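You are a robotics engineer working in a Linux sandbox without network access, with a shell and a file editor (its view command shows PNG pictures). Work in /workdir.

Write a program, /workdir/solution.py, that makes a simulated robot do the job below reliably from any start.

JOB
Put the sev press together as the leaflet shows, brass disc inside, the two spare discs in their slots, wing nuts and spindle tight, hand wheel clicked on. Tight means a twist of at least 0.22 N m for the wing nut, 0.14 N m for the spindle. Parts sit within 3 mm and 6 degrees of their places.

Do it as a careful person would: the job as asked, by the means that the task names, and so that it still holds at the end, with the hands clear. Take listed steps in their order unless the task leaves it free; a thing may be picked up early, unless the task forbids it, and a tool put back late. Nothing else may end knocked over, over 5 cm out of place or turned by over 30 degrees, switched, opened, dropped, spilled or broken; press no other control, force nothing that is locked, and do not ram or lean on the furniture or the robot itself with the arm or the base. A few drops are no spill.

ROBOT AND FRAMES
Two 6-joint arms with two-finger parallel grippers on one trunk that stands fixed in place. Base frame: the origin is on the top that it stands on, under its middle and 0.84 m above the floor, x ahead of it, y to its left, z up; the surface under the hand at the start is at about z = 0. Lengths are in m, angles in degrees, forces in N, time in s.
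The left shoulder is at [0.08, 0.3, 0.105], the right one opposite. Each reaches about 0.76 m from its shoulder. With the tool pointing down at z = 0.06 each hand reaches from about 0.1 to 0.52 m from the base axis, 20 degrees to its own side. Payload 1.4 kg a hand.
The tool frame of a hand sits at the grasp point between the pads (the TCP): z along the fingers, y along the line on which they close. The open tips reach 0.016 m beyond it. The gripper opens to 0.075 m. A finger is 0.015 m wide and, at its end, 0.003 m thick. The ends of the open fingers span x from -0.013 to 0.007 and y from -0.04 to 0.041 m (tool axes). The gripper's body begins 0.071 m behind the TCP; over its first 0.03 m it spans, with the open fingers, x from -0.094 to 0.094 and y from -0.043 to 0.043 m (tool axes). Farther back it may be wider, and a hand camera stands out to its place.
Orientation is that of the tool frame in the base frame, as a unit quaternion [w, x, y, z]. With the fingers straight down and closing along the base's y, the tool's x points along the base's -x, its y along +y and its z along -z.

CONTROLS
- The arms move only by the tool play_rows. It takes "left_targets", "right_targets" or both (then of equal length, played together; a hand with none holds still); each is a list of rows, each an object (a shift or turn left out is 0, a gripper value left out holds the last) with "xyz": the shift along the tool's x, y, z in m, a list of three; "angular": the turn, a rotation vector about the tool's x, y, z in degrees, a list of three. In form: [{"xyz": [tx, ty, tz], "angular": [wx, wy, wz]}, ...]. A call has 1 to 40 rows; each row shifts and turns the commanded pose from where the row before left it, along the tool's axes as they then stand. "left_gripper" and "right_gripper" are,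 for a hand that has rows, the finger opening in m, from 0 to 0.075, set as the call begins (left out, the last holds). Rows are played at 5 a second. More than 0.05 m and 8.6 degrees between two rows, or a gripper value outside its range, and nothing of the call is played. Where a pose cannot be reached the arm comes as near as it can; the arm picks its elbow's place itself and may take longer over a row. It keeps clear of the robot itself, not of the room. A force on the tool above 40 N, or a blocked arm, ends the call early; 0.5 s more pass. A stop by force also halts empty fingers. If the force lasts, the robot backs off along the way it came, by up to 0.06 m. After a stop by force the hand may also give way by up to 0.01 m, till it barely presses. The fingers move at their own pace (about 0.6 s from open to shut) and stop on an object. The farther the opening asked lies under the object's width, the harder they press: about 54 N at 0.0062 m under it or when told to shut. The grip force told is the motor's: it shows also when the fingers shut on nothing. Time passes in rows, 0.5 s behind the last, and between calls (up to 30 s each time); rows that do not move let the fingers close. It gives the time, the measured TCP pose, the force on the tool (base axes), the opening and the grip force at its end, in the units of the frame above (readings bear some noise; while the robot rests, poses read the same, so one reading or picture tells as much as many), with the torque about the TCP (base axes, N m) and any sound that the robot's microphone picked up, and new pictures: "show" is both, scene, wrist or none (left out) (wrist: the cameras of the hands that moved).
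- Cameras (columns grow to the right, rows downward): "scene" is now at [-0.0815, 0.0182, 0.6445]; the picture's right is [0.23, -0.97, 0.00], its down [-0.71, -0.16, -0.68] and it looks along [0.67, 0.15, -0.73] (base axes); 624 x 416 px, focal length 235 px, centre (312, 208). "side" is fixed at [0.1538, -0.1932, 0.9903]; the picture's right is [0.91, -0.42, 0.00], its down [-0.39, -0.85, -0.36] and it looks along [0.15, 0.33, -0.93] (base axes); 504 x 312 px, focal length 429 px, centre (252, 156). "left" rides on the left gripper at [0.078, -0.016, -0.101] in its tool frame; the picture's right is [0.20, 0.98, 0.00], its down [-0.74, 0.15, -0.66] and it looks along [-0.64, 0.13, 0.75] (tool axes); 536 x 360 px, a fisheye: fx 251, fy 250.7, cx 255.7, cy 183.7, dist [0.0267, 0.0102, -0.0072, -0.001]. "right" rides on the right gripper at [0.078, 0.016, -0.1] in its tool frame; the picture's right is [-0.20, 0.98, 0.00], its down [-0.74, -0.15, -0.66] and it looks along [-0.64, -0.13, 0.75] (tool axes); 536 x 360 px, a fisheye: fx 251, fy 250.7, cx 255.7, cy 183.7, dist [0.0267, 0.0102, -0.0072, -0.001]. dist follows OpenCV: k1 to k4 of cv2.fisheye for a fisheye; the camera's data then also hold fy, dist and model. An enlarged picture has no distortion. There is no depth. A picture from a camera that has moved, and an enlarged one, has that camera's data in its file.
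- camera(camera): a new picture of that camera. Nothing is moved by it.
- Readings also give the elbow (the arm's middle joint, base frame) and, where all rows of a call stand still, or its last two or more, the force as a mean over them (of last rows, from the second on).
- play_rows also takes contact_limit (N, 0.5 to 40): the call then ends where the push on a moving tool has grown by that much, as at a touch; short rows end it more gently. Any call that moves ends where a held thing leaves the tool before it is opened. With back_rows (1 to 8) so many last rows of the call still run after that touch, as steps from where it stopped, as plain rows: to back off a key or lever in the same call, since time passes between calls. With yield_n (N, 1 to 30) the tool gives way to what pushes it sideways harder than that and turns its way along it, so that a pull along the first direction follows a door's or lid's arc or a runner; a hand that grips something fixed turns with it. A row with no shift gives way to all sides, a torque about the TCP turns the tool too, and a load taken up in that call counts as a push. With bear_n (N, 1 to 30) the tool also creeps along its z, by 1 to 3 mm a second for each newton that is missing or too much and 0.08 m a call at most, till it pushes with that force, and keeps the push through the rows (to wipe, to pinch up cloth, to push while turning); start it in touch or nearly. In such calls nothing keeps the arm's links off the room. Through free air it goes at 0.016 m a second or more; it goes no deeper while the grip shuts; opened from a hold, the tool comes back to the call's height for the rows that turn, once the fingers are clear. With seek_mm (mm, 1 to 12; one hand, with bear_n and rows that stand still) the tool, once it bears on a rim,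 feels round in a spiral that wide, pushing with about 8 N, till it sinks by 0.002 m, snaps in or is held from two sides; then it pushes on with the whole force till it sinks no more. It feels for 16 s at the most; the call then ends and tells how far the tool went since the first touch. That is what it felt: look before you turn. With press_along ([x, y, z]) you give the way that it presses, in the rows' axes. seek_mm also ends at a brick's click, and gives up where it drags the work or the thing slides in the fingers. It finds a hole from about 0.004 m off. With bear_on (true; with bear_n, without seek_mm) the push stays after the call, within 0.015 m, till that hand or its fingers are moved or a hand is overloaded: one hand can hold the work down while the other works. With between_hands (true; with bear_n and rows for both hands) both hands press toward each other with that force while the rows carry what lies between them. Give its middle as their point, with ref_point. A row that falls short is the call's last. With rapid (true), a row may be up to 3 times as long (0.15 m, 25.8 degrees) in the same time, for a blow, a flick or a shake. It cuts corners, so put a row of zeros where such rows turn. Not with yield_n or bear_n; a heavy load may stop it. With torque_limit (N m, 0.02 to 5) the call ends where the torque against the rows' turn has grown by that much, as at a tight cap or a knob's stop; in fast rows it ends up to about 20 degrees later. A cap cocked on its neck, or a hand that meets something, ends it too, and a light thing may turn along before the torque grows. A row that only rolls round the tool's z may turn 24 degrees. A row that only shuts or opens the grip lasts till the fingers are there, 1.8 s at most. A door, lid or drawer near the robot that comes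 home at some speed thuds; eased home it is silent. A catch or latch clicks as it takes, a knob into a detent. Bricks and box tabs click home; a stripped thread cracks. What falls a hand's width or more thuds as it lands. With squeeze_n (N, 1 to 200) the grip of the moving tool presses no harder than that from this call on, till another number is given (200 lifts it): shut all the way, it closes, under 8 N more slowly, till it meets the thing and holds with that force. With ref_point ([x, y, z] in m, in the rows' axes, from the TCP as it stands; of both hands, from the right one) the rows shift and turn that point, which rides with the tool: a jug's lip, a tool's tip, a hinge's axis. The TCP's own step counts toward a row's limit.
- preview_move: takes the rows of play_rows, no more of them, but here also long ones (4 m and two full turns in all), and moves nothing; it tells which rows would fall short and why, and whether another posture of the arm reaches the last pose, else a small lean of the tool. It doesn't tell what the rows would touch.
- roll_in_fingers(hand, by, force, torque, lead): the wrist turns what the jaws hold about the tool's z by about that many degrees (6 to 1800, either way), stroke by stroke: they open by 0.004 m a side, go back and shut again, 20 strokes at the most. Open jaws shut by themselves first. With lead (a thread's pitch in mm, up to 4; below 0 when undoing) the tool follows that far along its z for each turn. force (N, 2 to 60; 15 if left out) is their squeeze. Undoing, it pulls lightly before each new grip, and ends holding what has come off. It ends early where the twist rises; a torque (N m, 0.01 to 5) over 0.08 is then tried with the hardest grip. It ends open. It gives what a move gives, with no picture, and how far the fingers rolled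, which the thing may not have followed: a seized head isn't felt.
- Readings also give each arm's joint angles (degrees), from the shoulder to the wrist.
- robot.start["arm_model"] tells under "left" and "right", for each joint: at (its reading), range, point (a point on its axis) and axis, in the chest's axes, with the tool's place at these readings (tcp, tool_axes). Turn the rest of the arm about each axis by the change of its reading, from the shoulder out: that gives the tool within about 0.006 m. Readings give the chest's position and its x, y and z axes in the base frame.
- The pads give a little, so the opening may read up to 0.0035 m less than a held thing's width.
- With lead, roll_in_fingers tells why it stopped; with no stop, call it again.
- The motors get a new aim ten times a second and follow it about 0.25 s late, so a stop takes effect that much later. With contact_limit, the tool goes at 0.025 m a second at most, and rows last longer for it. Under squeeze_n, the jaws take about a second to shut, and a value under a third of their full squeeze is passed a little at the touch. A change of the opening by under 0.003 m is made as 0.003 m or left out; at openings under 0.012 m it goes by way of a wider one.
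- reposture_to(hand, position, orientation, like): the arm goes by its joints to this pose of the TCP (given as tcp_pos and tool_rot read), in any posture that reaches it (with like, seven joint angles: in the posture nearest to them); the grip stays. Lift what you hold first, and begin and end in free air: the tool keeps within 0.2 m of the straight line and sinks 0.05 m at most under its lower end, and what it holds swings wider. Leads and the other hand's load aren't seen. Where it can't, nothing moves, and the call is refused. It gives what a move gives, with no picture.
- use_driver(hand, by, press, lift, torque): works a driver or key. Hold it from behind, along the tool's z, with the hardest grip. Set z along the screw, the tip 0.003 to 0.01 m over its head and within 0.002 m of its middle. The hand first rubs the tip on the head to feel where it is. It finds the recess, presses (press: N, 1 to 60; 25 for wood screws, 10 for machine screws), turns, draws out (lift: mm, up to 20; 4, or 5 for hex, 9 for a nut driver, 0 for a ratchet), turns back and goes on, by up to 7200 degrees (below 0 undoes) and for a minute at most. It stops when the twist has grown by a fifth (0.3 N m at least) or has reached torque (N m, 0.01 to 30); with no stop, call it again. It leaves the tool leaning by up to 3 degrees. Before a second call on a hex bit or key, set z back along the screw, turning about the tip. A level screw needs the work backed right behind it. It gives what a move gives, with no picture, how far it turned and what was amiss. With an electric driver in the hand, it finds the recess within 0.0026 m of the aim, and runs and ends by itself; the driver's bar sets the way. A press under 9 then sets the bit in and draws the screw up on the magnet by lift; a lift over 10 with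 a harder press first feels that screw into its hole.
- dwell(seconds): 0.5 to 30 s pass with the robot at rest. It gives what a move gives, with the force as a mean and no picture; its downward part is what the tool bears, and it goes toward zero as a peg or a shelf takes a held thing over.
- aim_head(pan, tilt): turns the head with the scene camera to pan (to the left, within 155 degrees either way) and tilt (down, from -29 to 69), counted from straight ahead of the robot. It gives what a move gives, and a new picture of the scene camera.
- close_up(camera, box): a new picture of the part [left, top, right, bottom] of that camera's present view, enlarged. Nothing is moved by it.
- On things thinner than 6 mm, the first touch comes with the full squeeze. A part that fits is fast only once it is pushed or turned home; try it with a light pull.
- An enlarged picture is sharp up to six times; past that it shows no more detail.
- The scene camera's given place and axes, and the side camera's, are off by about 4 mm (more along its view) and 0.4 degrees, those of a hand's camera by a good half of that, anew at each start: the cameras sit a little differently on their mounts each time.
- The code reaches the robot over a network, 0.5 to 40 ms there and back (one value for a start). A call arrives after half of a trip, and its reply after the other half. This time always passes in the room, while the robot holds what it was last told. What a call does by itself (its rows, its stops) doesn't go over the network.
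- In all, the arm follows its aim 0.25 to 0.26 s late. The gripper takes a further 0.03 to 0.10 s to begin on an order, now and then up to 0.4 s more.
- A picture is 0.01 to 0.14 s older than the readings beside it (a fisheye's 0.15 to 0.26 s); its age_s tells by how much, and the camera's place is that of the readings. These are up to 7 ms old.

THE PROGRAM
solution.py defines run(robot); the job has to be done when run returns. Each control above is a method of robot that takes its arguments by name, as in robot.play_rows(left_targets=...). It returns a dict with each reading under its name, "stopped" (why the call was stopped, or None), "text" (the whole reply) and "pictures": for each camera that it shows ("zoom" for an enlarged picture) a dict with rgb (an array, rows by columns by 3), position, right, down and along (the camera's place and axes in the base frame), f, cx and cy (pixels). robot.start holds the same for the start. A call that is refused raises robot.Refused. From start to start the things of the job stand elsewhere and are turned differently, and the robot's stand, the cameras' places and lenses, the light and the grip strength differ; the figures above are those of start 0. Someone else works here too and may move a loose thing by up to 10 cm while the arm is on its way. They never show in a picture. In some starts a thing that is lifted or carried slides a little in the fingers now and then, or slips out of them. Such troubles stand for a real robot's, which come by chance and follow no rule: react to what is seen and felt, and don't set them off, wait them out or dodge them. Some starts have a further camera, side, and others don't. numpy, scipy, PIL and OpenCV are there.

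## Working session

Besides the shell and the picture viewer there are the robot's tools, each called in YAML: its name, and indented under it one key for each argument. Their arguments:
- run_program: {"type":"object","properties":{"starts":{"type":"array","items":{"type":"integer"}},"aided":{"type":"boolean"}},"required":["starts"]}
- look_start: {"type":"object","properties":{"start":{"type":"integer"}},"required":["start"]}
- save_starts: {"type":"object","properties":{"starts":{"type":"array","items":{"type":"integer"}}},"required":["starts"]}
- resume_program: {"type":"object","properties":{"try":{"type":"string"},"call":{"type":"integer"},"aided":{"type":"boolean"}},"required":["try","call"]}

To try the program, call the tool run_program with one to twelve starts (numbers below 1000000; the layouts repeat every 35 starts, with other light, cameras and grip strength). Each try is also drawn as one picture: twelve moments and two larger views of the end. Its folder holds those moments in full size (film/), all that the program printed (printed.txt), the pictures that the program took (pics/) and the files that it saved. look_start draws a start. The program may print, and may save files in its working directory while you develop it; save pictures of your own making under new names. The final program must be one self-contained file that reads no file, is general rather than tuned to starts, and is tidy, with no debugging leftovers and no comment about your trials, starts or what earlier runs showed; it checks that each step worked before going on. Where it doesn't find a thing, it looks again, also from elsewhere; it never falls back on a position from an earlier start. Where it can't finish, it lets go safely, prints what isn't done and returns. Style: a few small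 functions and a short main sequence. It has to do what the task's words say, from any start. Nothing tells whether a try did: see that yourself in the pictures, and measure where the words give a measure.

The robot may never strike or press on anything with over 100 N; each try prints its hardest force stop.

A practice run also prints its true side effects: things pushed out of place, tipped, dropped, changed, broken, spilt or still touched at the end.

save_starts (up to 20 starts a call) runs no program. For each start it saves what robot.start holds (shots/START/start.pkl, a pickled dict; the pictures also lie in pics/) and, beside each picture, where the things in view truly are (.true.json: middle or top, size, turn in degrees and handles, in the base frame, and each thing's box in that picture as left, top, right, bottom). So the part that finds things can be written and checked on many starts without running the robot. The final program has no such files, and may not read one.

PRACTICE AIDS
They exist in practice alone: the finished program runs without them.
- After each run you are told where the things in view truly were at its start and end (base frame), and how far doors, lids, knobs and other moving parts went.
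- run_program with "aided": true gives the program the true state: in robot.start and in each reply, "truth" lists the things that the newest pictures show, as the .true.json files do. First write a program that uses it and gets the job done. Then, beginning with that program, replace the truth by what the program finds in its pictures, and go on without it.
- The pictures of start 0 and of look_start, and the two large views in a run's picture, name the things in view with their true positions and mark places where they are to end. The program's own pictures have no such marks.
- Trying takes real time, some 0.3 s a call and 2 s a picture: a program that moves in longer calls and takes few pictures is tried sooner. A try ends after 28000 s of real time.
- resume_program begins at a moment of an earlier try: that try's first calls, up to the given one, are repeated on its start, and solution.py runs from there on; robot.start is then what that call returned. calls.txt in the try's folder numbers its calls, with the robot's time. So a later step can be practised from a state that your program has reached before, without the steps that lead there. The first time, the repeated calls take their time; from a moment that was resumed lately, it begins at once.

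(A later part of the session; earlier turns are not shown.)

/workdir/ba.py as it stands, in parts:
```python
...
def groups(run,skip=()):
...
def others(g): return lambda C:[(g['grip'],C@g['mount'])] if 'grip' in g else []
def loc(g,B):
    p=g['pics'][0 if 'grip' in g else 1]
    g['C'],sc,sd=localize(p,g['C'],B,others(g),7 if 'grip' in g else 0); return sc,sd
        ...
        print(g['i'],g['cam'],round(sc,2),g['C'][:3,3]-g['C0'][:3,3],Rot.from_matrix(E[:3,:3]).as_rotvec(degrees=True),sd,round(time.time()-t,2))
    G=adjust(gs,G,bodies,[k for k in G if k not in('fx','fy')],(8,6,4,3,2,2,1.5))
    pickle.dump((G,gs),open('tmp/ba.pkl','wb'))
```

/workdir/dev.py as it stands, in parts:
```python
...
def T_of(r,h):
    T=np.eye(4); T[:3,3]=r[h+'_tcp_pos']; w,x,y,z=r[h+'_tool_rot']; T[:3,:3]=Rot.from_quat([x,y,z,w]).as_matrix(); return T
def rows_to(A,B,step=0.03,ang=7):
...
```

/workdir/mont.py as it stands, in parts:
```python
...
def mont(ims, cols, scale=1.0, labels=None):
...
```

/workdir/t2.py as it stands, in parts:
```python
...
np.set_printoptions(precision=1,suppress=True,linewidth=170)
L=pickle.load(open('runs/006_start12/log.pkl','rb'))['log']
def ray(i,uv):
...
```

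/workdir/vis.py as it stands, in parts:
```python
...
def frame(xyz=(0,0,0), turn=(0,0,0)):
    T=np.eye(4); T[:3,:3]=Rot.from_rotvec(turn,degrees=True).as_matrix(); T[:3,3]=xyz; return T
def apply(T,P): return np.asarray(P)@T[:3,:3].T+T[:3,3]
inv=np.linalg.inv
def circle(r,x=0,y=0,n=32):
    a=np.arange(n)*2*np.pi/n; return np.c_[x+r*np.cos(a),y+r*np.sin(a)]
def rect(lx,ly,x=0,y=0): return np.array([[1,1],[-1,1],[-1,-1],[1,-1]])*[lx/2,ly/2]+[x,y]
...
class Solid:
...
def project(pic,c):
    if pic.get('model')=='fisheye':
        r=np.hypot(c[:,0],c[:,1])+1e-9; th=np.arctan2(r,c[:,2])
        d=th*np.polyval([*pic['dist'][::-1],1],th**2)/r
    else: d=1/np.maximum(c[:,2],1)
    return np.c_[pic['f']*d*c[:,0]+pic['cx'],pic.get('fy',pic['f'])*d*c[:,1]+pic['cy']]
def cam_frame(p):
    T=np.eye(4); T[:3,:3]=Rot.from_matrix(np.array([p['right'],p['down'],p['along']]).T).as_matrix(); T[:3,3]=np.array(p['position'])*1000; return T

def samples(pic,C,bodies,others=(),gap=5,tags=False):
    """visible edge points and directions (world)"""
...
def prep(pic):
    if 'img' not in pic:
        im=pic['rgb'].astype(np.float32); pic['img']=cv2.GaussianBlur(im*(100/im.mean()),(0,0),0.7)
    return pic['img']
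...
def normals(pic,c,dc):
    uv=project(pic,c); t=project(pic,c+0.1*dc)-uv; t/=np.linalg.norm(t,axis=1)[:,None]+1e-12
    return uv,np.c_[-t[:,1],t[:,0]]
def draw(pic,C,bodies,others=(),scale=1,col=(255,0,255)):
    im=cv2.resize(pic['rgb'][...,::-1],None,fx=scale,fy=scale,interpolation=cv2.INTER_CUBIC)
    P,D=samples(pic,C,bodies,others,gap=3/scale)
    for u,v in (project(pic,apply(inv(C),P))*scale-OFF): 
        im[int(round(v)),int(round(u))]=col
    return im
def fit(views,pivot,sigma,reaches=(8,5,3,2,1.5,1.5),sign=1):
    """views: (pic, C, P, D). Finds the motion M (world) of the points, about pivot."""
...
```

View /workdir/tmp/a.png

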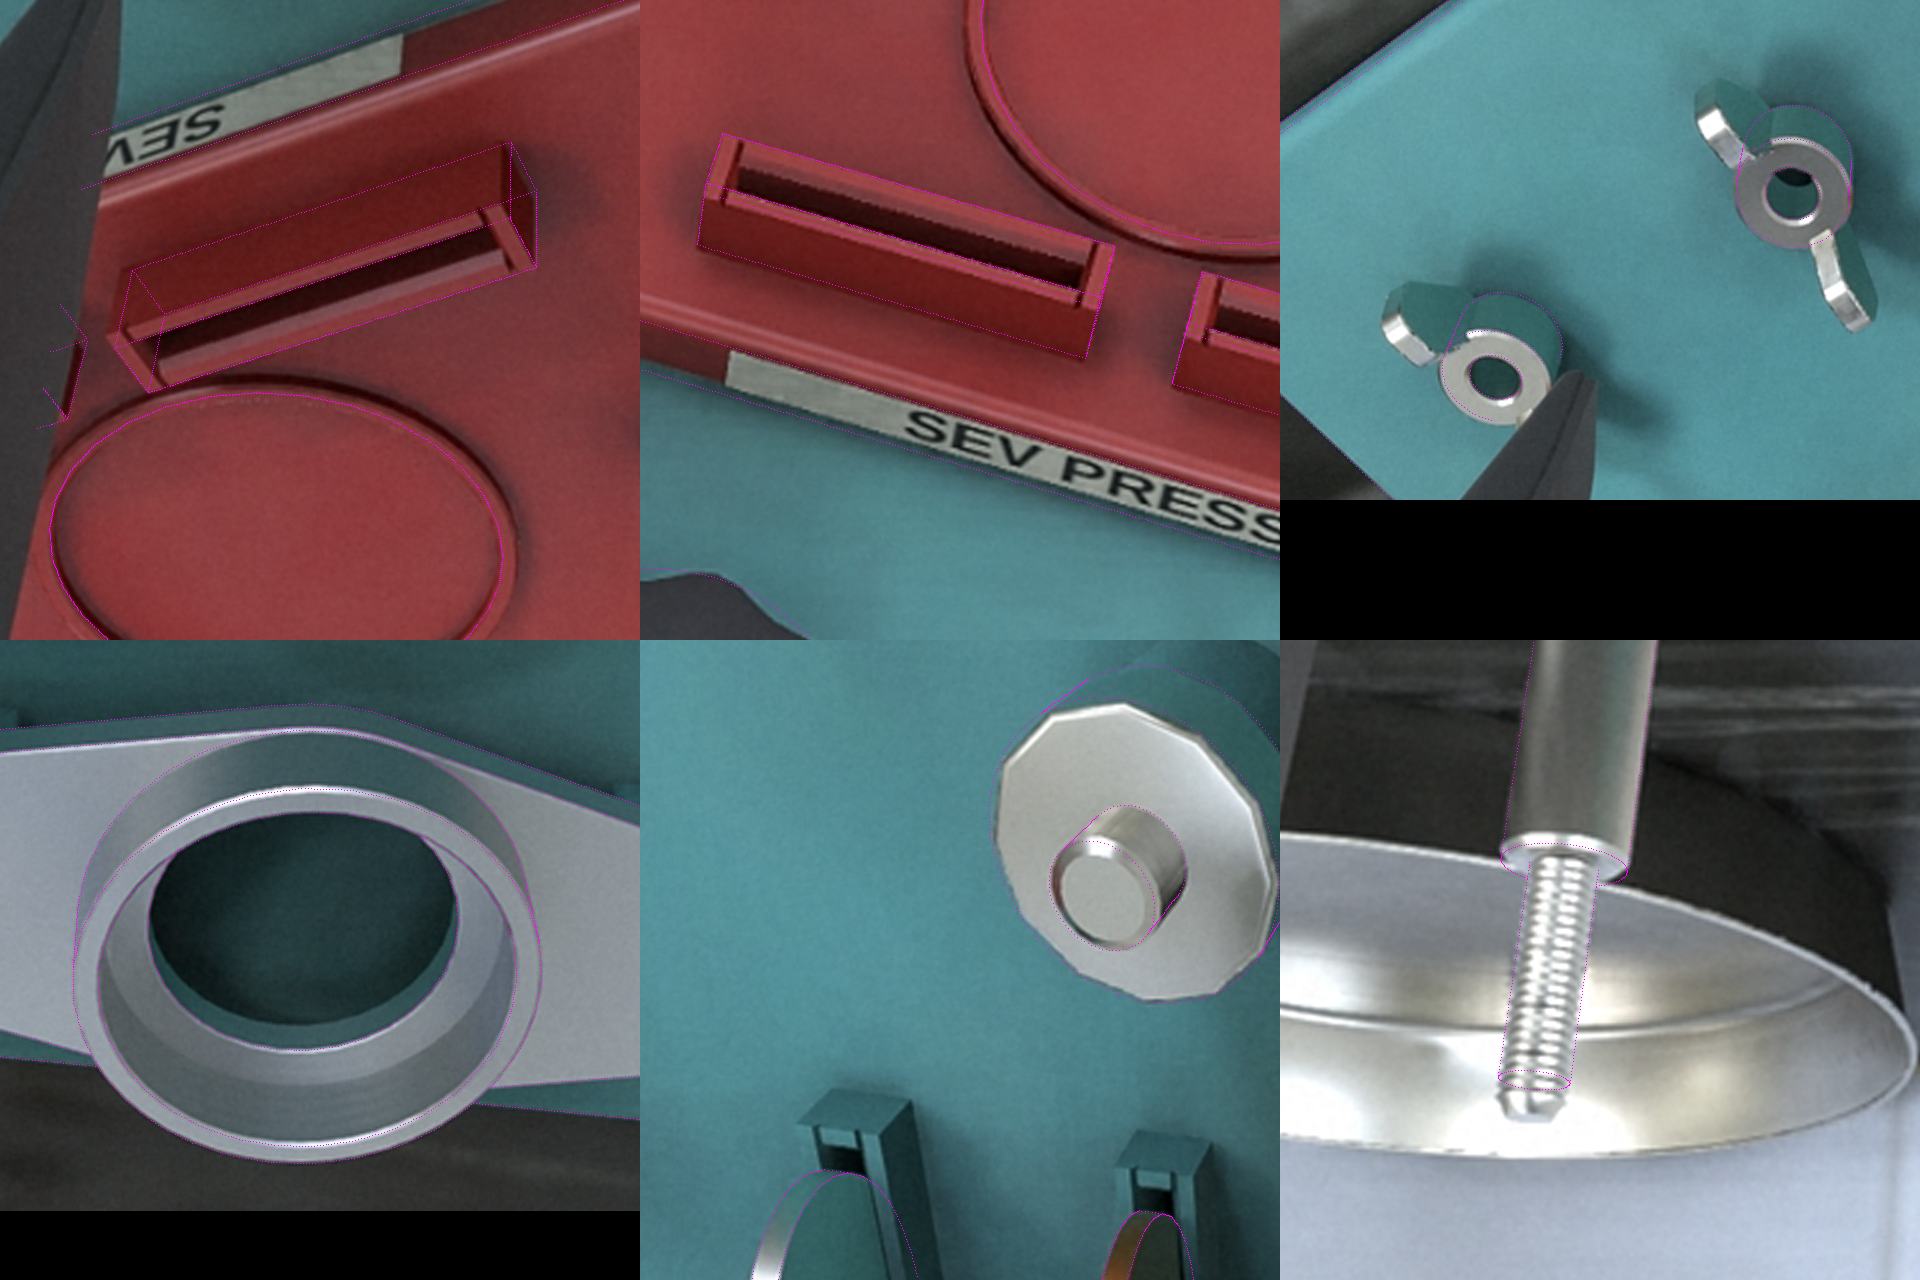

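```bash
cd /workdir; cat > geo.py <<'EOF'
from vis import *
def cyl(r,z0,z1,bore=0,x=0,y=0,n=32,**k): return Solid(circle(r,x,y,n),z0,z1,[circle(bore,x,y)] if bore else [],**k)
def lozenge(hw,ew,hl=76,r=5,rc=12):
    pts=np.concatenate([circle(rc,s*(hw-rc),0,24) for s in(1,-1)]+[circle(r,sx*(ew-r),sy*(hl-r),16) for sx in(1,-1) for sy in(1,-1)]); return pts[ConvexHull(pts).vertices]
def span(x0,x1,y0,y1): return rect(abs(x1-x0),abs(y1-y0),(x0+x1)/2,(y0+y1)/2)
G=dict(mx0=-164.5,mx1=153.5,my0=-109.6,my1=336.5,mz=7.5, bx0=-64.5,bx1=49.5,by=84.5,pz=19.6, py=62,pr=5.5,sh=155.5,sr=3,tip=176, ro=33.5,ri=31.5,rz=23, sx=-47.7,sy=32,sl=53,sw=8.1,sli=47.5,swi=4.5,sz=35,
  bo=36,bb=27,bh=26.4, spo=9.8,spi=6.2, cw=30.1,ce=13.5,ct=5.7,cr=29.7,ci=26.5,cb=20.5,ch=6.3,cz=19, bw=26,be=13.4,bt=7.8,br=12.8,bi=6.8,bhh=3.7,bz=18, ringi=21.5,bari=22.3,
  pt=14.4,ps=6.9, nr=7.2,nh=10.8,ni=3.5,wt=1.6,wx=17.5,wz=21,wi=12.5,wo=13, s0=30,s1=47.5,sp=4.8,sR=14,sz2=60.5, wr=21.3,wa=1.2,w0=9.5,wz1=22.5,ox=-7.7,fx=0,fy=0)
def models(g):
    g=type('g',(),g); m={}
    m['mat']=[Solid(span(g.mx0,g.mx1,g.my0,g.my1),0,g.mz,use='t')]
    m['base']=[Solid(span(g.bx0,g.bx1,-g.by,g.by),8.5,g.pz),cyl(g.ro,20,g.rz,g.ri,use='th')]
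    for s in(1,-1):
        m['base']+=[cyl(g.pr,20,g.sh,0,0,s*g.py,use='ts'),cyl(g.sr,g.sh,g.tip,0,0,s*g.py,use='ts'),Solid(rect(g.sw,g.sl,g.sx,s*g.sy),20,g.sz,[rect(g.swi,g.sli,g.sx,s*g.sy)])]
    m['bowl']=[Solid(circle(g.bb),0,g.bh,top=circle(g.bo),use='ts')]
    m['spacer']=[cyl(g.spo,0,50,g.spi)]
    m['cradle']=[Solid(lozenge(g.cw,g.ce),0,g.ct,[circle(g.cb)]+[circle(g.ch,0,s*g.py) for s in(1,-1)]),cyl(g.cr,g.ct,g.cz,g.ci)]
    m['bridge']=[Solid(lozenge(g.bw,g.be),0,g.bt,[circle(g.bhh,0,s*g.py) for s in(1,-1)]),cyl(g.br,g.bt,g.bz,g.bi)]
    m['brass']=[cyl(25.5,0,3)]; m['ring']=[cyl(25.5,0,4,g.ringi)]
    m['disc']=[cyl(25.5,-1.5,1.5,T=frame((0,0,25.5),(90,0,0)))]
    m['barrel']=[cyl(25.5,0,69,g.bari)]
    m['piston']=[cyl(21,0,g.pt),cyl(g.ps,g.pt,54)]
    wing=np.array([(6,3),(g.wx,g.wo),(g.wx,g.wz-2),(g.wx-2,g.wz),(g.wi,g.wz),(6,g.nh)])
    m['nut']=[cyl(g.nr,0,g.nh,g.ni)]+[Solid(wing,-g.wt,g.wt,T=frame(turn=(0,0,a))@frame(turn=(90,0,0))) for a in(0,180)]
    m['spindle']=[cyl(g.sR,g.s0,g.s1,n=12),cyl(g.sp,g.s1,g.sz2)]
    lobes=circle(1,n=48)*(g.wr+g.wa*np.cos(np.arange(48)*np.pi/3))[:,None]
    m['wheel']=[Solid(lobes,g.w0,g.wz1,use='ts')]
    return m
LAY=[('mat',0,0,0),('base',0,0,0),('bowl',-112,295,8),('spacer',-27,300,8),('spacer',-27,245,8),('cradle',123,235,16),('brass',45,305,16),('disc',50,135,8),('disc',50,175,8),('ring',45,235,16),('barrel',-112,195,8),('piston',-119,118,8),('bridge',123,5,16),('nut',-119,-25,8),('nut',-119,-75,8),('spindle',-27,185,9),('wheel',-119,42,8)]
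for i in range(2,len(LAY)): G[f'x{i}']=0; G[f'y{i}']=0
def bodies(g): 
    m=models(g); return [(m[n],frame((x+(g['ox']+g[f'x{i}'] if i>1 else 0),y+g.get(f'y{i}',0),z))) for i,(n,x,y,z) in enumerate(LAY)]
def gripper(width):
    cuts=[(16,-6,7,2.5),(-10,-25,7,8),(-48,-52,8,24),(-62,-75,8,28)]; out=[]
    for s in(1,-1):
        o=[span(a,b,s*width/2,s*(width/2+t)) for z,a,b,t in cuts]
        out+=[Solid(o[i+1],cuts[i+1][0],cuts[i][0],top=o[i]) for i in range(3)]
        out+=[Solid(span(-94,6,s*width/2,s*(width/2+28)),-72,-62)]
    return out+[Solid(span(-92,4,-48,48),-92,-68),cyl(30,-200,-92,0,-44,n=12)]
def tool_of(r,h):
    T=np.eye(4); T[:3,3]=np.array(r[h+'_tcp_pos'])*1000; T[:3,:3]=Rot.from_quat(r[h+'_tool_rot'],scalar_first=True).as_matrix(); return T
def coarse(pic,C,P,D,amp=7,stepd=0.7):
    img=cv2.GaussianBlur(prep(pic),(0,0),1.2); gx=cv2.Sobel(img,-1,1,0)/8; gy=cv2.Sobel(img,-1,0,1)/8
    xx,xy,yy=(gx*gx).sum(2),(gx*gy).sum(2),(gy*gy).sum(2); H,W=xx.shape
    c=apply(inv(C),P); uv,n=normals(pic,c,D@C[:3,:3]); best=[]
    J=np.stack([(project(pic,apply(frame(turn=e*0.01),c))-uv)/0.01 for e in np.eye(3)],2)
    a=np.arange(-amp,amp+.01,stepd); g=np.stack(np.meshgrid(a,a,a[::2]),-1).reshape(-1,3)
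    q=np.rint(uv[None]+np.einsum('nij,gj->gni',J,g)-.5).astype(int); u=q[...,0].clip(0,W-1); v=q[...,1].clip(0,H-1)
    al=xx[v,u]*n[:,0]**2+2*xy[v,u]*n[:,0]*n[:,1]+yy[v,u]*n[:,1]**2
    sc=((2*al-xx[v,u]-yy[v,u])/(xx[v,u]+yy[v,u]+10)).mean(1)
    return C@inv(frame(turn=g[sc.argmax()])),sc.max()
def localize(p,C,B,others,amp=7):
    if amp:
        P,D=samples(p,C,B,others(C),gap=7); C,s0=coarse(p,C,P,D,amp)
    for reaches in((5,4,3),(3,2,1.5,1.2)):
        Mo,x,sc,sd=fit([(p,C,*samples(p,C,B,others(C),gap=4))],C,[10,10,10,3,3,3],reaches); C=inv(Mo)@C
    return C,sc,sd
EOF
sed -i 's/M=frame((b\[.centre.\]\[0\]\*1000,b\[.centre.\]\[1\]\*1000,0),(0,0,b\[.yaw.\]+90));/M=frame((b["centre"][0]*1000,b["centre"][1]*1000,0),(0,0,b["yaw"]+90))@frame((7.6,0,0));/; /G.update(mx0/d; s/(8,6,4,3,2,2,1.5)/(3,3,2,2,1.5,1.5)/; s/if k not in(.fx.,.fy.)/if k not in("fx","fy","ox")/; s/^        print(g\[.i.\].*//' ba.py; time python3 ba.py; cat > t4.py <<'EOF'
from ba import *
L=pickle.load(open('runs/006_start12/log.pkl','rb'))['log']; ims=[]
for i in (13,17,21,15,19,23):
    p=L[i]['pic']; C=cam_frame(p); T=tool_of(L[i]['r'],'left'); g=gripper(75)+[Solid(span(70,95,-28,-4),-122,-100)]
    Mo,x,sc,sd=fit([(p,C,*samples(p,C,[(g,T)]))],T,[5,5,5,2,2,2],(10,8,6,4,3)); print(x,sc)
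    ims.append(draw(p,C,[(g,Mo@T)],scale=1.0 if i in(13,17,21) else 1.25))
cv2.imwrite('tmp/a.png',mont(ims,3,1))
EOF
python3 t4.py
```

```text
3 0.575 -0.020942292904520654 -0.03479108456770669
3 0.657 -0.04455520341144624 -0.05352240769747013
2 0.613 -0.05459500326658899 -0.05584720843042863
2 0.63 -0.06118560819599419 -0.05805680556445913
1.5 0.57 -0.06639965312396118 -0.053671223653757184
1.5 0.575 -0.06936774400203481 -0.054271517628157157
mx0=-165.57 mx1=154.87 my0=-110.12 my1=338.16 mz=6.19 bx0=-65.18 bx1=49.21 by=84.97 pz=20.08 py=62.23 pr=5.43 sh=154.38 sr=2.98 tip=175.92 ro=33.52 ri=31.61 rz=22.01 sx=-48.20 sy=32.13 sl=52.75 sw=8.16 sli=48.43 swi=3.96 sz=34.96 bo=36.24 bb=24.33(0.3) bh=25.96 spo=9.86 spi=6.21 cw=30.75 ce=14.16 ct=5.48 cr=29.83 ci=26.46 cb=20.58 ch=6.29 cz=18.32 bw=27.89 be=14.07 bt=7.48 br=12.93 bi=6.70 bhh=3.74 bz=17.33 ringi=21.52 bari=22.38 pt=13.98 ps=7.00 nr=7.23 nh=10.45 ni=3.49 wt=1.62 wx=17.14 wz=20.15 wi=10.79 wo=10.63(0.2) s0=29.03 s1=47.14 sp=4.94 sR=13.83 sz2=59.39 wr=22.57 wa=1.09 w0=9.52(10.0) wz1=21.02 x2=-0.81 y2=1.02 x3=-0.65 y3=0.81 x4=-0.68 y4=0.67 x5=-0.13 y5=0.69 x6=-0.45 y6=0.82 x7=-0.50 y7=0.41 x8=-0.49 y8=0.55 x9=-0.67 y9=0.55 x10=-0.79 y10=0.64 x11=-0.83 y11=0.41 x12=-0.13 y12=0.02 x13=-0.94 y13=-0.01 x14=-0.84 y14=-0.16 x15=-0.51 y15=0.64 x16=-0.85 y16=0.14
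[ 0.9  -5.99 -2.61  0.55 -1.    0.73] 0.22040037386897757
[ 7.54  2.4  -0.44 -0.65  4.   -0.18] 0.2275520363493029
[-0.51 -6.91  0.87  3.55 -1.15 -3.86] 0.1991265443935111
[-7.67 -0.63  1.03  0.25 -2.34  1.76] 0.2791505781079433
[-2.45  0.77  5.91 -1.43 -2.09 -2.26] 0.23618798410220507
[ 0.27 -2.01  1.13  0.51 -2.2   2.92] 0.3413474938684769
real	0m29.250s
user	0m46.537s
sys	0m0.903s
```

View /workdir/tmp/a.png

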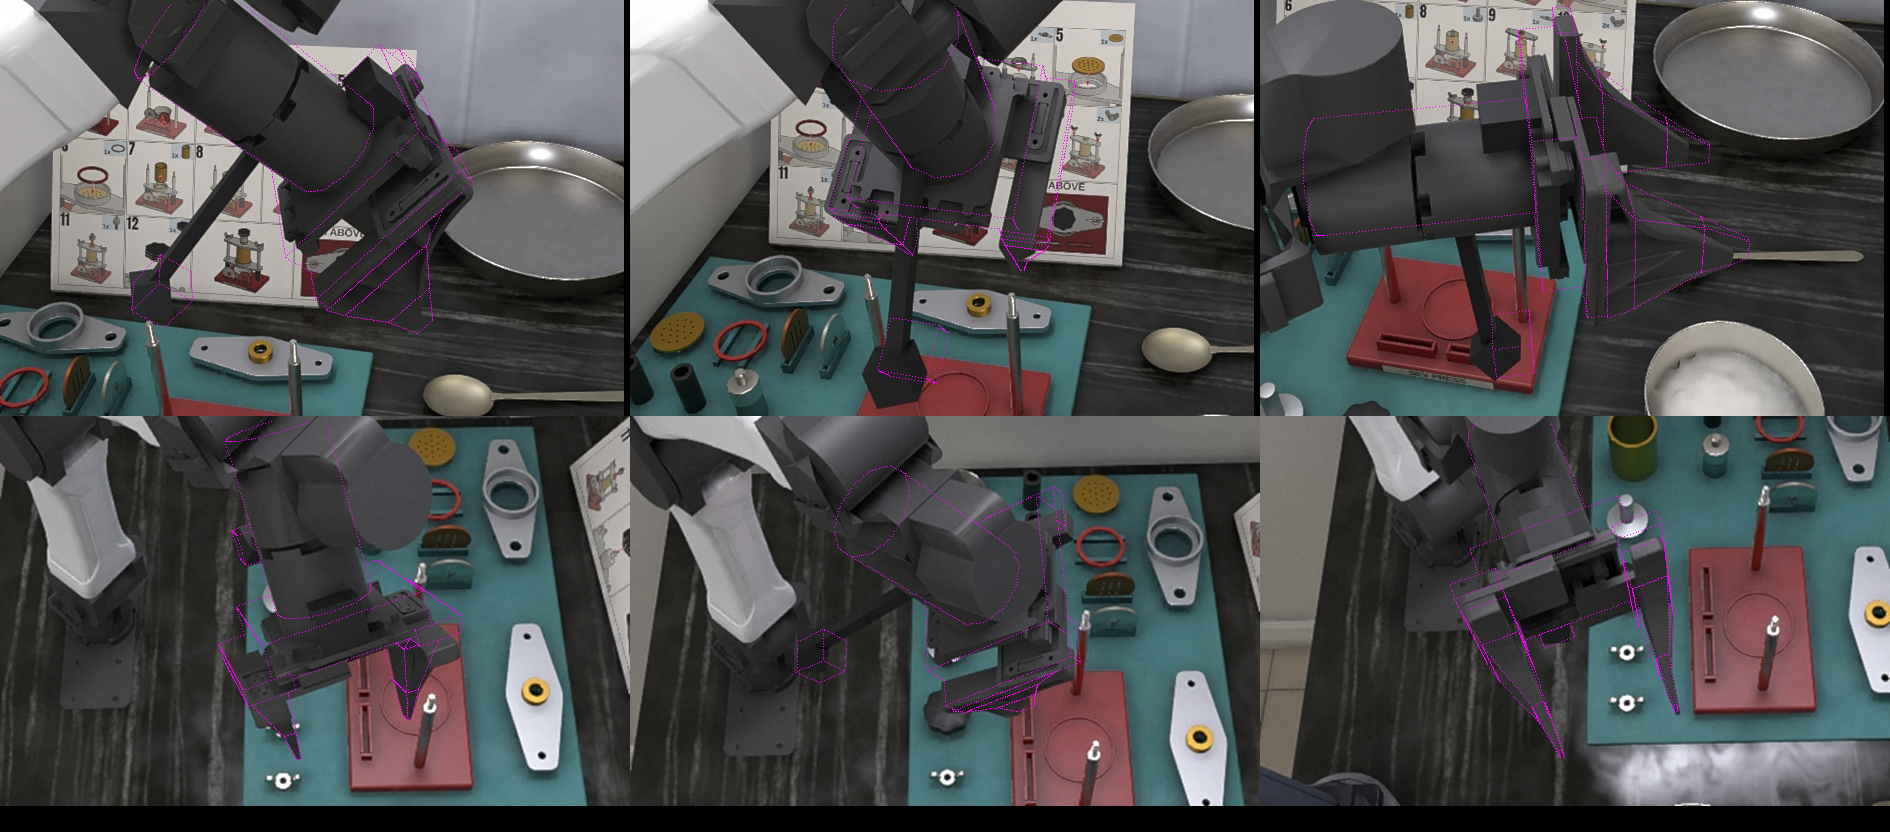

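```bash
cd /workdir; sed -i 's/if k not in("fx","fy","ox")/if k not in("fx","fy","py","w0") and not (k[0] in "xy" and k[1].isdigit())/' ba.py; python3 ba.py | tail -1; cat > t5.py <<'EOF'
from ba import *; import kin; from scipy.optimize import least_squares
G,_=pickle.load(open('tmp/ba.pkl','rb')); B=bodies(G)
for run in ('runs/006_start12','runs/006_start5'):
    gs=[g for g in groups(run) if g['tag']=='cal']; st=pickle.load(open(run+'/log.pkl','rb'))['start']; A=kin.Arm(st,'left'); D=[]
    for g in gs:
        sc,sd=loc(g,B); T=g['M']@g['C']@g['mount']; T0=tool_of(g['r'],'left'); q=np.array(g['r']['left_joint angles'])[[0,1,3,4,5,6]]
        print(round(sc,2),q,T[:3,3]-T0[:3,3],Rot.from_matrix(T[:3,:3]@T0[:3,:3].T).as_rotvec(degrees=True),sd[[0,1,2,3]])
        if sc>0.4: D.append((q,T,T0))
    def FK(q): T=A.fk(q); T[:3,3]*=1000; return T
    def res(x,raw=False):
        out=[]
        for q,T,T0 in D:
            _,J,P=A.fk(q,True); g=J[2]
            Tm=frame(x[6:9],(0,0,x[9]))@FK(q+x[:6]+x[13:19]*g)@inv(FK(q))@T0@frame(x[10:13])
            out.append(np.r_[T[:3,3]-Tm[:3,3],3*Rot.from_matrix(T[:3,:3]@Tm[:3,:3].T).as_rotvec(degrees=True)])
        return np.array(out) if raw else np.r_[np.ravel(out),x[:6]/3,x[6:9]/1,x[9],x[10:13]/2,x[13:19]*WC]
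    for WC in (100,0.1):
        x=least_squares(res,np.zeros(19)).x; r=res(x,True); print('fit',x,'\n rms',np.sqrt((r**2).mean(0))/[1,1,1,3,3,3])
EOF
python3 t5.py
```

```text
mx0=-165.06 mx1=154.42 my0=-109.77 my1=337.15 mz=6.33 bx0=-64.92 bx1=49.12 by=84.71 pz=20.12 pr=5.41 sh=154.08 sr=2.96 tip=175.55 ro=33.45 ri=31.52 rz=22.09 sx=-48.04 sy=32.04 sl=52.59 sw=8.14 sli=48.28 swi=3.95 sz=35.01 bo=36.12 bb=24.95(0.2) bh=26.28 spo=9.83 spi=6.19 cw=30.54 ce=14.04 ct=5.63 cr=29.74 ci=26.38 cb=20.51 ch=6.26 cz=18.45 bw=27.78 be=13.82 bt=7.57 br=12.89 bi=6.68 bhh=3.74 bz=17.37 ringi=21.49 bari=22.32 pt=14.21 ps=6.98 nr=7.21 nh=10.53 ni=3.47 wt=1.61 wx=17.11 wz=20.15 wi=10.71 wo=10.71(0.2) s0=29.32 s1=47.30 sp=4.90 sR=13.84 sz2=59.48 wr=22.50 wa=1.09 wz1=21.15 ox=-8.17
0.77 [-19.5   5.3  99.4  61.   67.8 -56.3] [-1.4478 -0.9151  1.5122] [ 0.0208 -1.4742 -1.5978] [0.3472 0.4479 0.2531 0.1104]
0.81 [16.4 -1.9 79.8 68.6 87.4 -4.6] [-1.3507  0.037   1.6628] [ 0.6517 -0.834  -1.5097] [0.578  0.8745 0.5893 0.1576]
0.79 [-13.2  12.7  83.7  67.7  70.7 -48.4] [-1.8335  1.2581  1.6131] [-0.013  -1.4688 -1.359 ] [0.4675 0.5807 0.2924 0.1256]
0.79 [  8.6  -8.   85.6  75.5  75.5 -26.4] [-1.2068 -0.4364  1.5136] [ 0.3205 -1.3292 -1.3224] [0.6386 1.0375 0.7576 0.1889]
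0.77 [-24.  -24.  118.2  66.8  78.6 -29.5] [-1.6848 -1.1166  0.7523] [ 0.1268 -1.1966 -1.745 ] [0.404  0.4192 0.3033 0.0897]
0.79 [ 8.8 -8.  83.9 72.5 87.9 -2.5] [-1.6168 -0.1202  1.5869] [ 0.5897 -0.7647 -1.5572] [0.6826 0.9902 0.6909 0.1785]
0.81 [-16.9   7.5  96.1  57.1  82.4 -20.1] [-2.216  -0.0912  1.6586] [ 0.0579 -0.9056 -1.7927] [0.3955 0.4449 0.2109 0.1107]
0.77 [ 26.   -2.7  77.9  77.9 104.7  27.5] [-1.9679 -1.2756  0.828 ] [ 0.6689 -0.2753 -1.7152] [0.7573 1.0217 0.6732 0.1705]
0.76 [-17.    6.3  92.6  67.7  78.3 -38.8] [-1.4291 -0.365   1.0365] [-0.1332 -1.2421 -1.7584] [0.4328 0.5566 0.2525 0.1203]
0.86 [ 19.4   4.4  73.5  74.2  72.3 -29.7] [-0.0952 -0.6383  0.9329] [ 0.2588 -1.3625 -1.1906] [1.6325 1.7607 2.3448 0.309 ]
0.78 [-13.7  18.   76.   75.2  77.2 -49.4] [-1.6796  1.1952  1.0005] [-0.3244 -1.3583 -1.4757] [0.5396 0.6427 0.3406 0.1393]
0.84 [ 19.7  -3.   78.3  78.6  79.1 -21.5] [-0.43   -1.1165  1.0418] [ 0.276  -1.2173 -1.4883] [0.7477 1.029  0.6931 0.1792]
0.76 [-16.1  -1.9 105.8  61.5  82.4 -26.1] [-1.8144 -0.6083  0.9431] [-0.1633 -1.0406 -1.7865] [0.4016 0.4579 0.2574 0.1037]
0.82 [24.5  4.4 70.4 76.6 85.  -9. ] [-0.2109 -0.5585  1.3784] [ 0.4831 -0.9314 -1.5133] [0.7518 1.1856 0.713  0.1935]
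0.81 [-24.4   9.4  91.6  60.3  83.9 -15.8] [-2.1729  0.0047  1.145 ] [-0.0534 -0.7475 -1.8899] [0.5132 0.6715 0.353  0.1609]
0.76 [ 22.2  -2.1  76.1  78.5 104.   24.9] [-1.8497 -0.699   1.1889] [ 0.6517 -0.2713 -1.6102] [0.787  1.0491 0.6772 0.1703]
0.81 [-16.6  14.1  84.1  64.3  84.2 -17. ] [-2.1346  0.7221  1.0179] [-0.1063 -0.8542 -1.8576] [0.5338 0.6711 0.2919 0.1597]
0.86 [  9.4   1.4  74.1  79.4  69.3 -38.1] [-0.6507 -0.1913  2.0869] [ 0.2543 -1.374  -1.2242] [0.8276 1.311  0.9381 0.2013]
0.86 [-22.7  14.4  90.9  46.8  80.6 -17.7] [-2.8575  0.4092  1.2205] [ 0.3234 -0.5657 -1.7845] [0.6484 0.6728 0.5484 0.2138]
0.73 [ 30.2   6.4  68.6  75.8 106.9  27.8] [-0.9836 -0.7787  0.7732] [ 0.8898 -0.2058 -1.5984] [0.6605 1.0549 0.7786 0.1734]
0.79 [-15.4   2.5  95.   67.6  87.5  -9.4] [-2.0687 -0.3222  1.2102] [-0.1739 -0.8638 -1.8998] [0.5498 0.57   0.2815 0.1215]
0.84 [ 15.1   0.4  75.1  78.9  69.  -37. ] [-0.0999 -0.2325  1.8326] [ 0.0789 -1.426  -1.3124] [1.0045 1.5422 0.9647 0.2366]
0.77 [-15.7   3.6  95.5  65.8  70.  -51.7] [-1.6625 -0.4179  1.289 ] [-0.0311 -1.4681 -1.5972] [0.474  0.5606 0.3025 0.127 ]
0.79 [13.2 -5.8 86.8 71.4 95.9 10.5] [-1.7312 -0.0875  1.1762] [ 0.4988 -0.509  -1.629 ] [0.5909 0.7493 0.4934 0.1429]
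fit [-0.3659 -0.3576  0.4469 -0.6381 -0.7567 -2.23   -0.4828 -2.2507  0.2698  0.2741  0.0741 -1.3764 -0.7573 -0.     -0.0002 -0.     -0.      0.     -0.    ] 
 rms [0.3102 0.4457 0.3232 0.2948 0.1421 0.177 ]
fit [-0.4015 -0.7972  0.4316 -0.7523 -0.7457 -2.2274 -0.4699 -2.2166  0.3993  0.2383  0.0286 -1.3861 -0.9499  0.     -1.2252 -0.5402 -0.442   1.3051 -0.16  ] 
 rms [0.3076 0.4325 0.2663 0.2937 0.1151 0.1806]
0.7 [  2.5  -8.2 113.4  53.1  74.5 -33.6] [-2.3257  1.0111 -1.6166] [ 1.4718 -1.7608  2.7123] [0.388  0.4992 0.2849 0.1257]
0.7 [37.2  6.5 71.4 69.9 98.6 13.4] [-3.1118 -3.7413  0.7251] [-0.6503 -2.4409  3.1281] [0.6619 1.0117 0.65   0.1919]
0.69 [  6.6   1.7  96.9  60.4  77.4 -29.2] [-2.7431  0.2362 -1.7381] [ 1.3057 -2.1651  2.6677] [0.5527 0.6344 0.3528 0.1439]
0.69 [36.1 -2.8 81.1 71.3 88.8 -2.4] [-2.7477 -3.3764 -0.8247] [-0.3562 -2.3995  3.169 ] [0.7971 1.3369 0.9147 0.2333]
0.69 [ 23.6 -33.6 123.1  68.8  95.7  14.9] [-0.5928 -0.0223 -1.2253] [ 0.1884 -2.821   2.8959] [0.4491 0.4967 0.3414 0.1055]
0.7 [ 36.1  -1.8  77.2  75.2 102.   20.9] [-2.9178 -3.3487  0.4746] [-0.6804 -2.7876  3.0421] [0.7528 1.1693 0.8345 0.2082]
0.71 [  4.2  -4.3 108.6  55.1  89.8   0.2] [-1.923   0.0404 -0.8837] [ 1.3771 -2.4355  2.648 ] [0.4353 0.5278 0.2647 0.1393]
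0.66 [ 46.7  14.   58.5  87.5 113.4  47.8] [-1.9635 -5.2794  0.0648] [-1.0253 -3.1539  2.6435] [0.8241 1.1938 0.8182 0.2021]
0.67 [  5.9  -6.4 105.6  63.8  84.6 -16.4] [-2.0311  0.485  -1.6698] [ 1.5859 -2.3455  2.5736] [0.5013 0.6423 0.3106 0.1441]
0.82 [ 38.   14.2  62.6  71.3  81.5 -13.4] [-2.1346 -5.0135 -0.9916] [-0.0008 -1.9444  3.4518] [1.7671 1.8658 2.5281 0.3404]
0.7 [  4.6   6.2  91.   69.   81.2 -31.3] [-2.6392  1.0484 -2.3307] [ 1.7106 -2.3551  2.5051] [0.5793 0.6946 0.3787 0.1551]
0.72 [42.4  7.5 67.2 76.7 89.6 -1.3] [-3.0423 -4.2158 -1.4132] [-0.4501 -2.3863  3.1552] [1.0367 1.2339 0.8355 0.2052]
0.67 [ 10.5 -11.7 114.7  61.   89.9  -0.4] [-1.4291  0.4902 -2.0015] [ 1.3501 -2.6319  2.5691] [0.4017 0.4905 0.3046 0.1147]
0.62 [42.7 20.1 50.4 81.2 94.2  7.5] [2.3354 2.3486 1.9342] [-1.6066 -1.1915  2.1675] [1.1007 2.2844 0.8664 0.3363]
0.7 [ -4.4  -7.5 108.7  58.9  91.2   3. ] [-1.8734  1.6243 -0.7366] [ 1.488  -1.985   2.6058] [0.5795 0.7505 0.4246 0.1817]
0.65 [ 44.5  11.7  61.2  86.4 113.1  46.2] [-2.4008 -5.3879  0.2869] [-0.8993 -3.2022  2.6875] [0.9065 1.2358 0.8338 0.2015]
0.71 [  2.1   0.3 100.1  61.1  90.5   1.2] [-2.3778  0.5933 -1.1524] [ 1.4156 -2.4239  2.5501] [0.6403 0.7667 0.362  0.1878]
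0.7 [ 32.    4.8  71.6  72.9  80.  -16.7] [-2.3158  1.6676  0.053 ] [-0.5348 -1.9197  2.7379] [1.4479 1.7503 1.3975 0.2826]
0.77 [ -5.9  -1.5 108.5  43.4  89.1  -2.5] [-2.0246  0.9075  0.3699] [ 0.875  -1.6897  2.7713] [0.7856 0.7689 0.634  0.2411]
0.58 [ 45.6  24.4  44.3  88.  113.3  42.4] [-3.3627 -2.1342  1.8255] [-1.5279 -3.0174  2.2451] [0.8909 1.4538 0.9905 0.2444]
0.69 [  9.6  -7.5 104.4  68.7  94.   15.2] [-1.8953  0.2126 -2.2857] [ 1.2468 -2.8393  2.3471] [0.6429 0.6732 0.3509 0.1471]
0.79 [ 37.1   9.   66.1  73.7  79.6 -17.1] [-2.1461 -4.538  -1.5806] [ 0.052  -2.0048  3.3955] [1.2992 1.5387 1.4501 0.2298]
0.67 [  8.   -8.7 107.3  59.4  77.7 -28.2] [-2.3024  0.8647 -1.7016] [ 1.2139 -2.0029  2.663 ] [0.5546 0.6525 0.3587 0.1489]
0.68 [ 37.    2.5  78.1  75.6 106.   32.6] [-1.7621 -3.5362  0.2346] [-0.568  -2.8859  2.7628] [0.6235 0.9259 0.6086 0.1768]
fit [ 1.8119 -0.516   0.0747 -1.6279  2.5669  2.5717 -0.7687 -2.8236 -1.3555  1.1813  2.6215  0.4922  2.7388 -0.     -0.0003 -0.     -0.0001 -0.      0.    ] 
 rms [1.1691 1.7303 0.6786 0.2609 0.3194 0.2624]
fit [ 1.7994 -1.2845  1.014  -1.9887  2.6038  2.621  -0.7504 -2.7724 -0.9973  1.118   1.9462  0.592   2.5851 -0.     -1.7008  1.7041 -2.8465 -4.2682  0.0907] 
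 rms [1.1201 1.7639 0.6617 0.2641 0.2782 0.259 ]
```

```bash
cd /workdir
cat > t6.py <<'EOF'
from ba import *; import json
ims=[]
for s in (0,2,9,10,12,26):
    d=pickle.load(open(f'shots/{s}/start.pkl','rb')); b=json.load(open(f'shots/{s}/pics/000_scene.true.json'))['things'][0]
    M=frame((b["centre"][0]*1000,b["centre"][1]*1000,0),(0,0,b["yaw"]+90))@frame((7.6,0,0))
    p=d['pictures']['side']; C=inv(M)@cam_frame(p)
    X,Y=np.meshgrid(np.arange(350,-400,-1.25),np.arange(480,-300,-1.25),indexing='ij')
    uv=project(p,apply(inv(C),np.c_[X.ravel(),Y.ravel(),0*X.ravel()])).reshape(*X.shape,2).astype(np.float32)
    im=cv2.remap(p['rgb'][...,::-1].copy(),uv,None,cv2.INTER_CUBIC)
    for y in (400,375,350,-150): cv2.line(im,(int((480-y)/1.25),0),(int((480-y)/1.25),599),(0,255,255),1)
    for x in (175,200,225): cv2.line(im,(0,int((350-x)/1.25)),(623,int((350-x)/1.25)),(0,255,255),1)
    ims.append(im)
cv2.imwrite('tmp/a.png',mont(ims,3,0.9))
EOF
python3 t6.py
```

```text
(no output)
```

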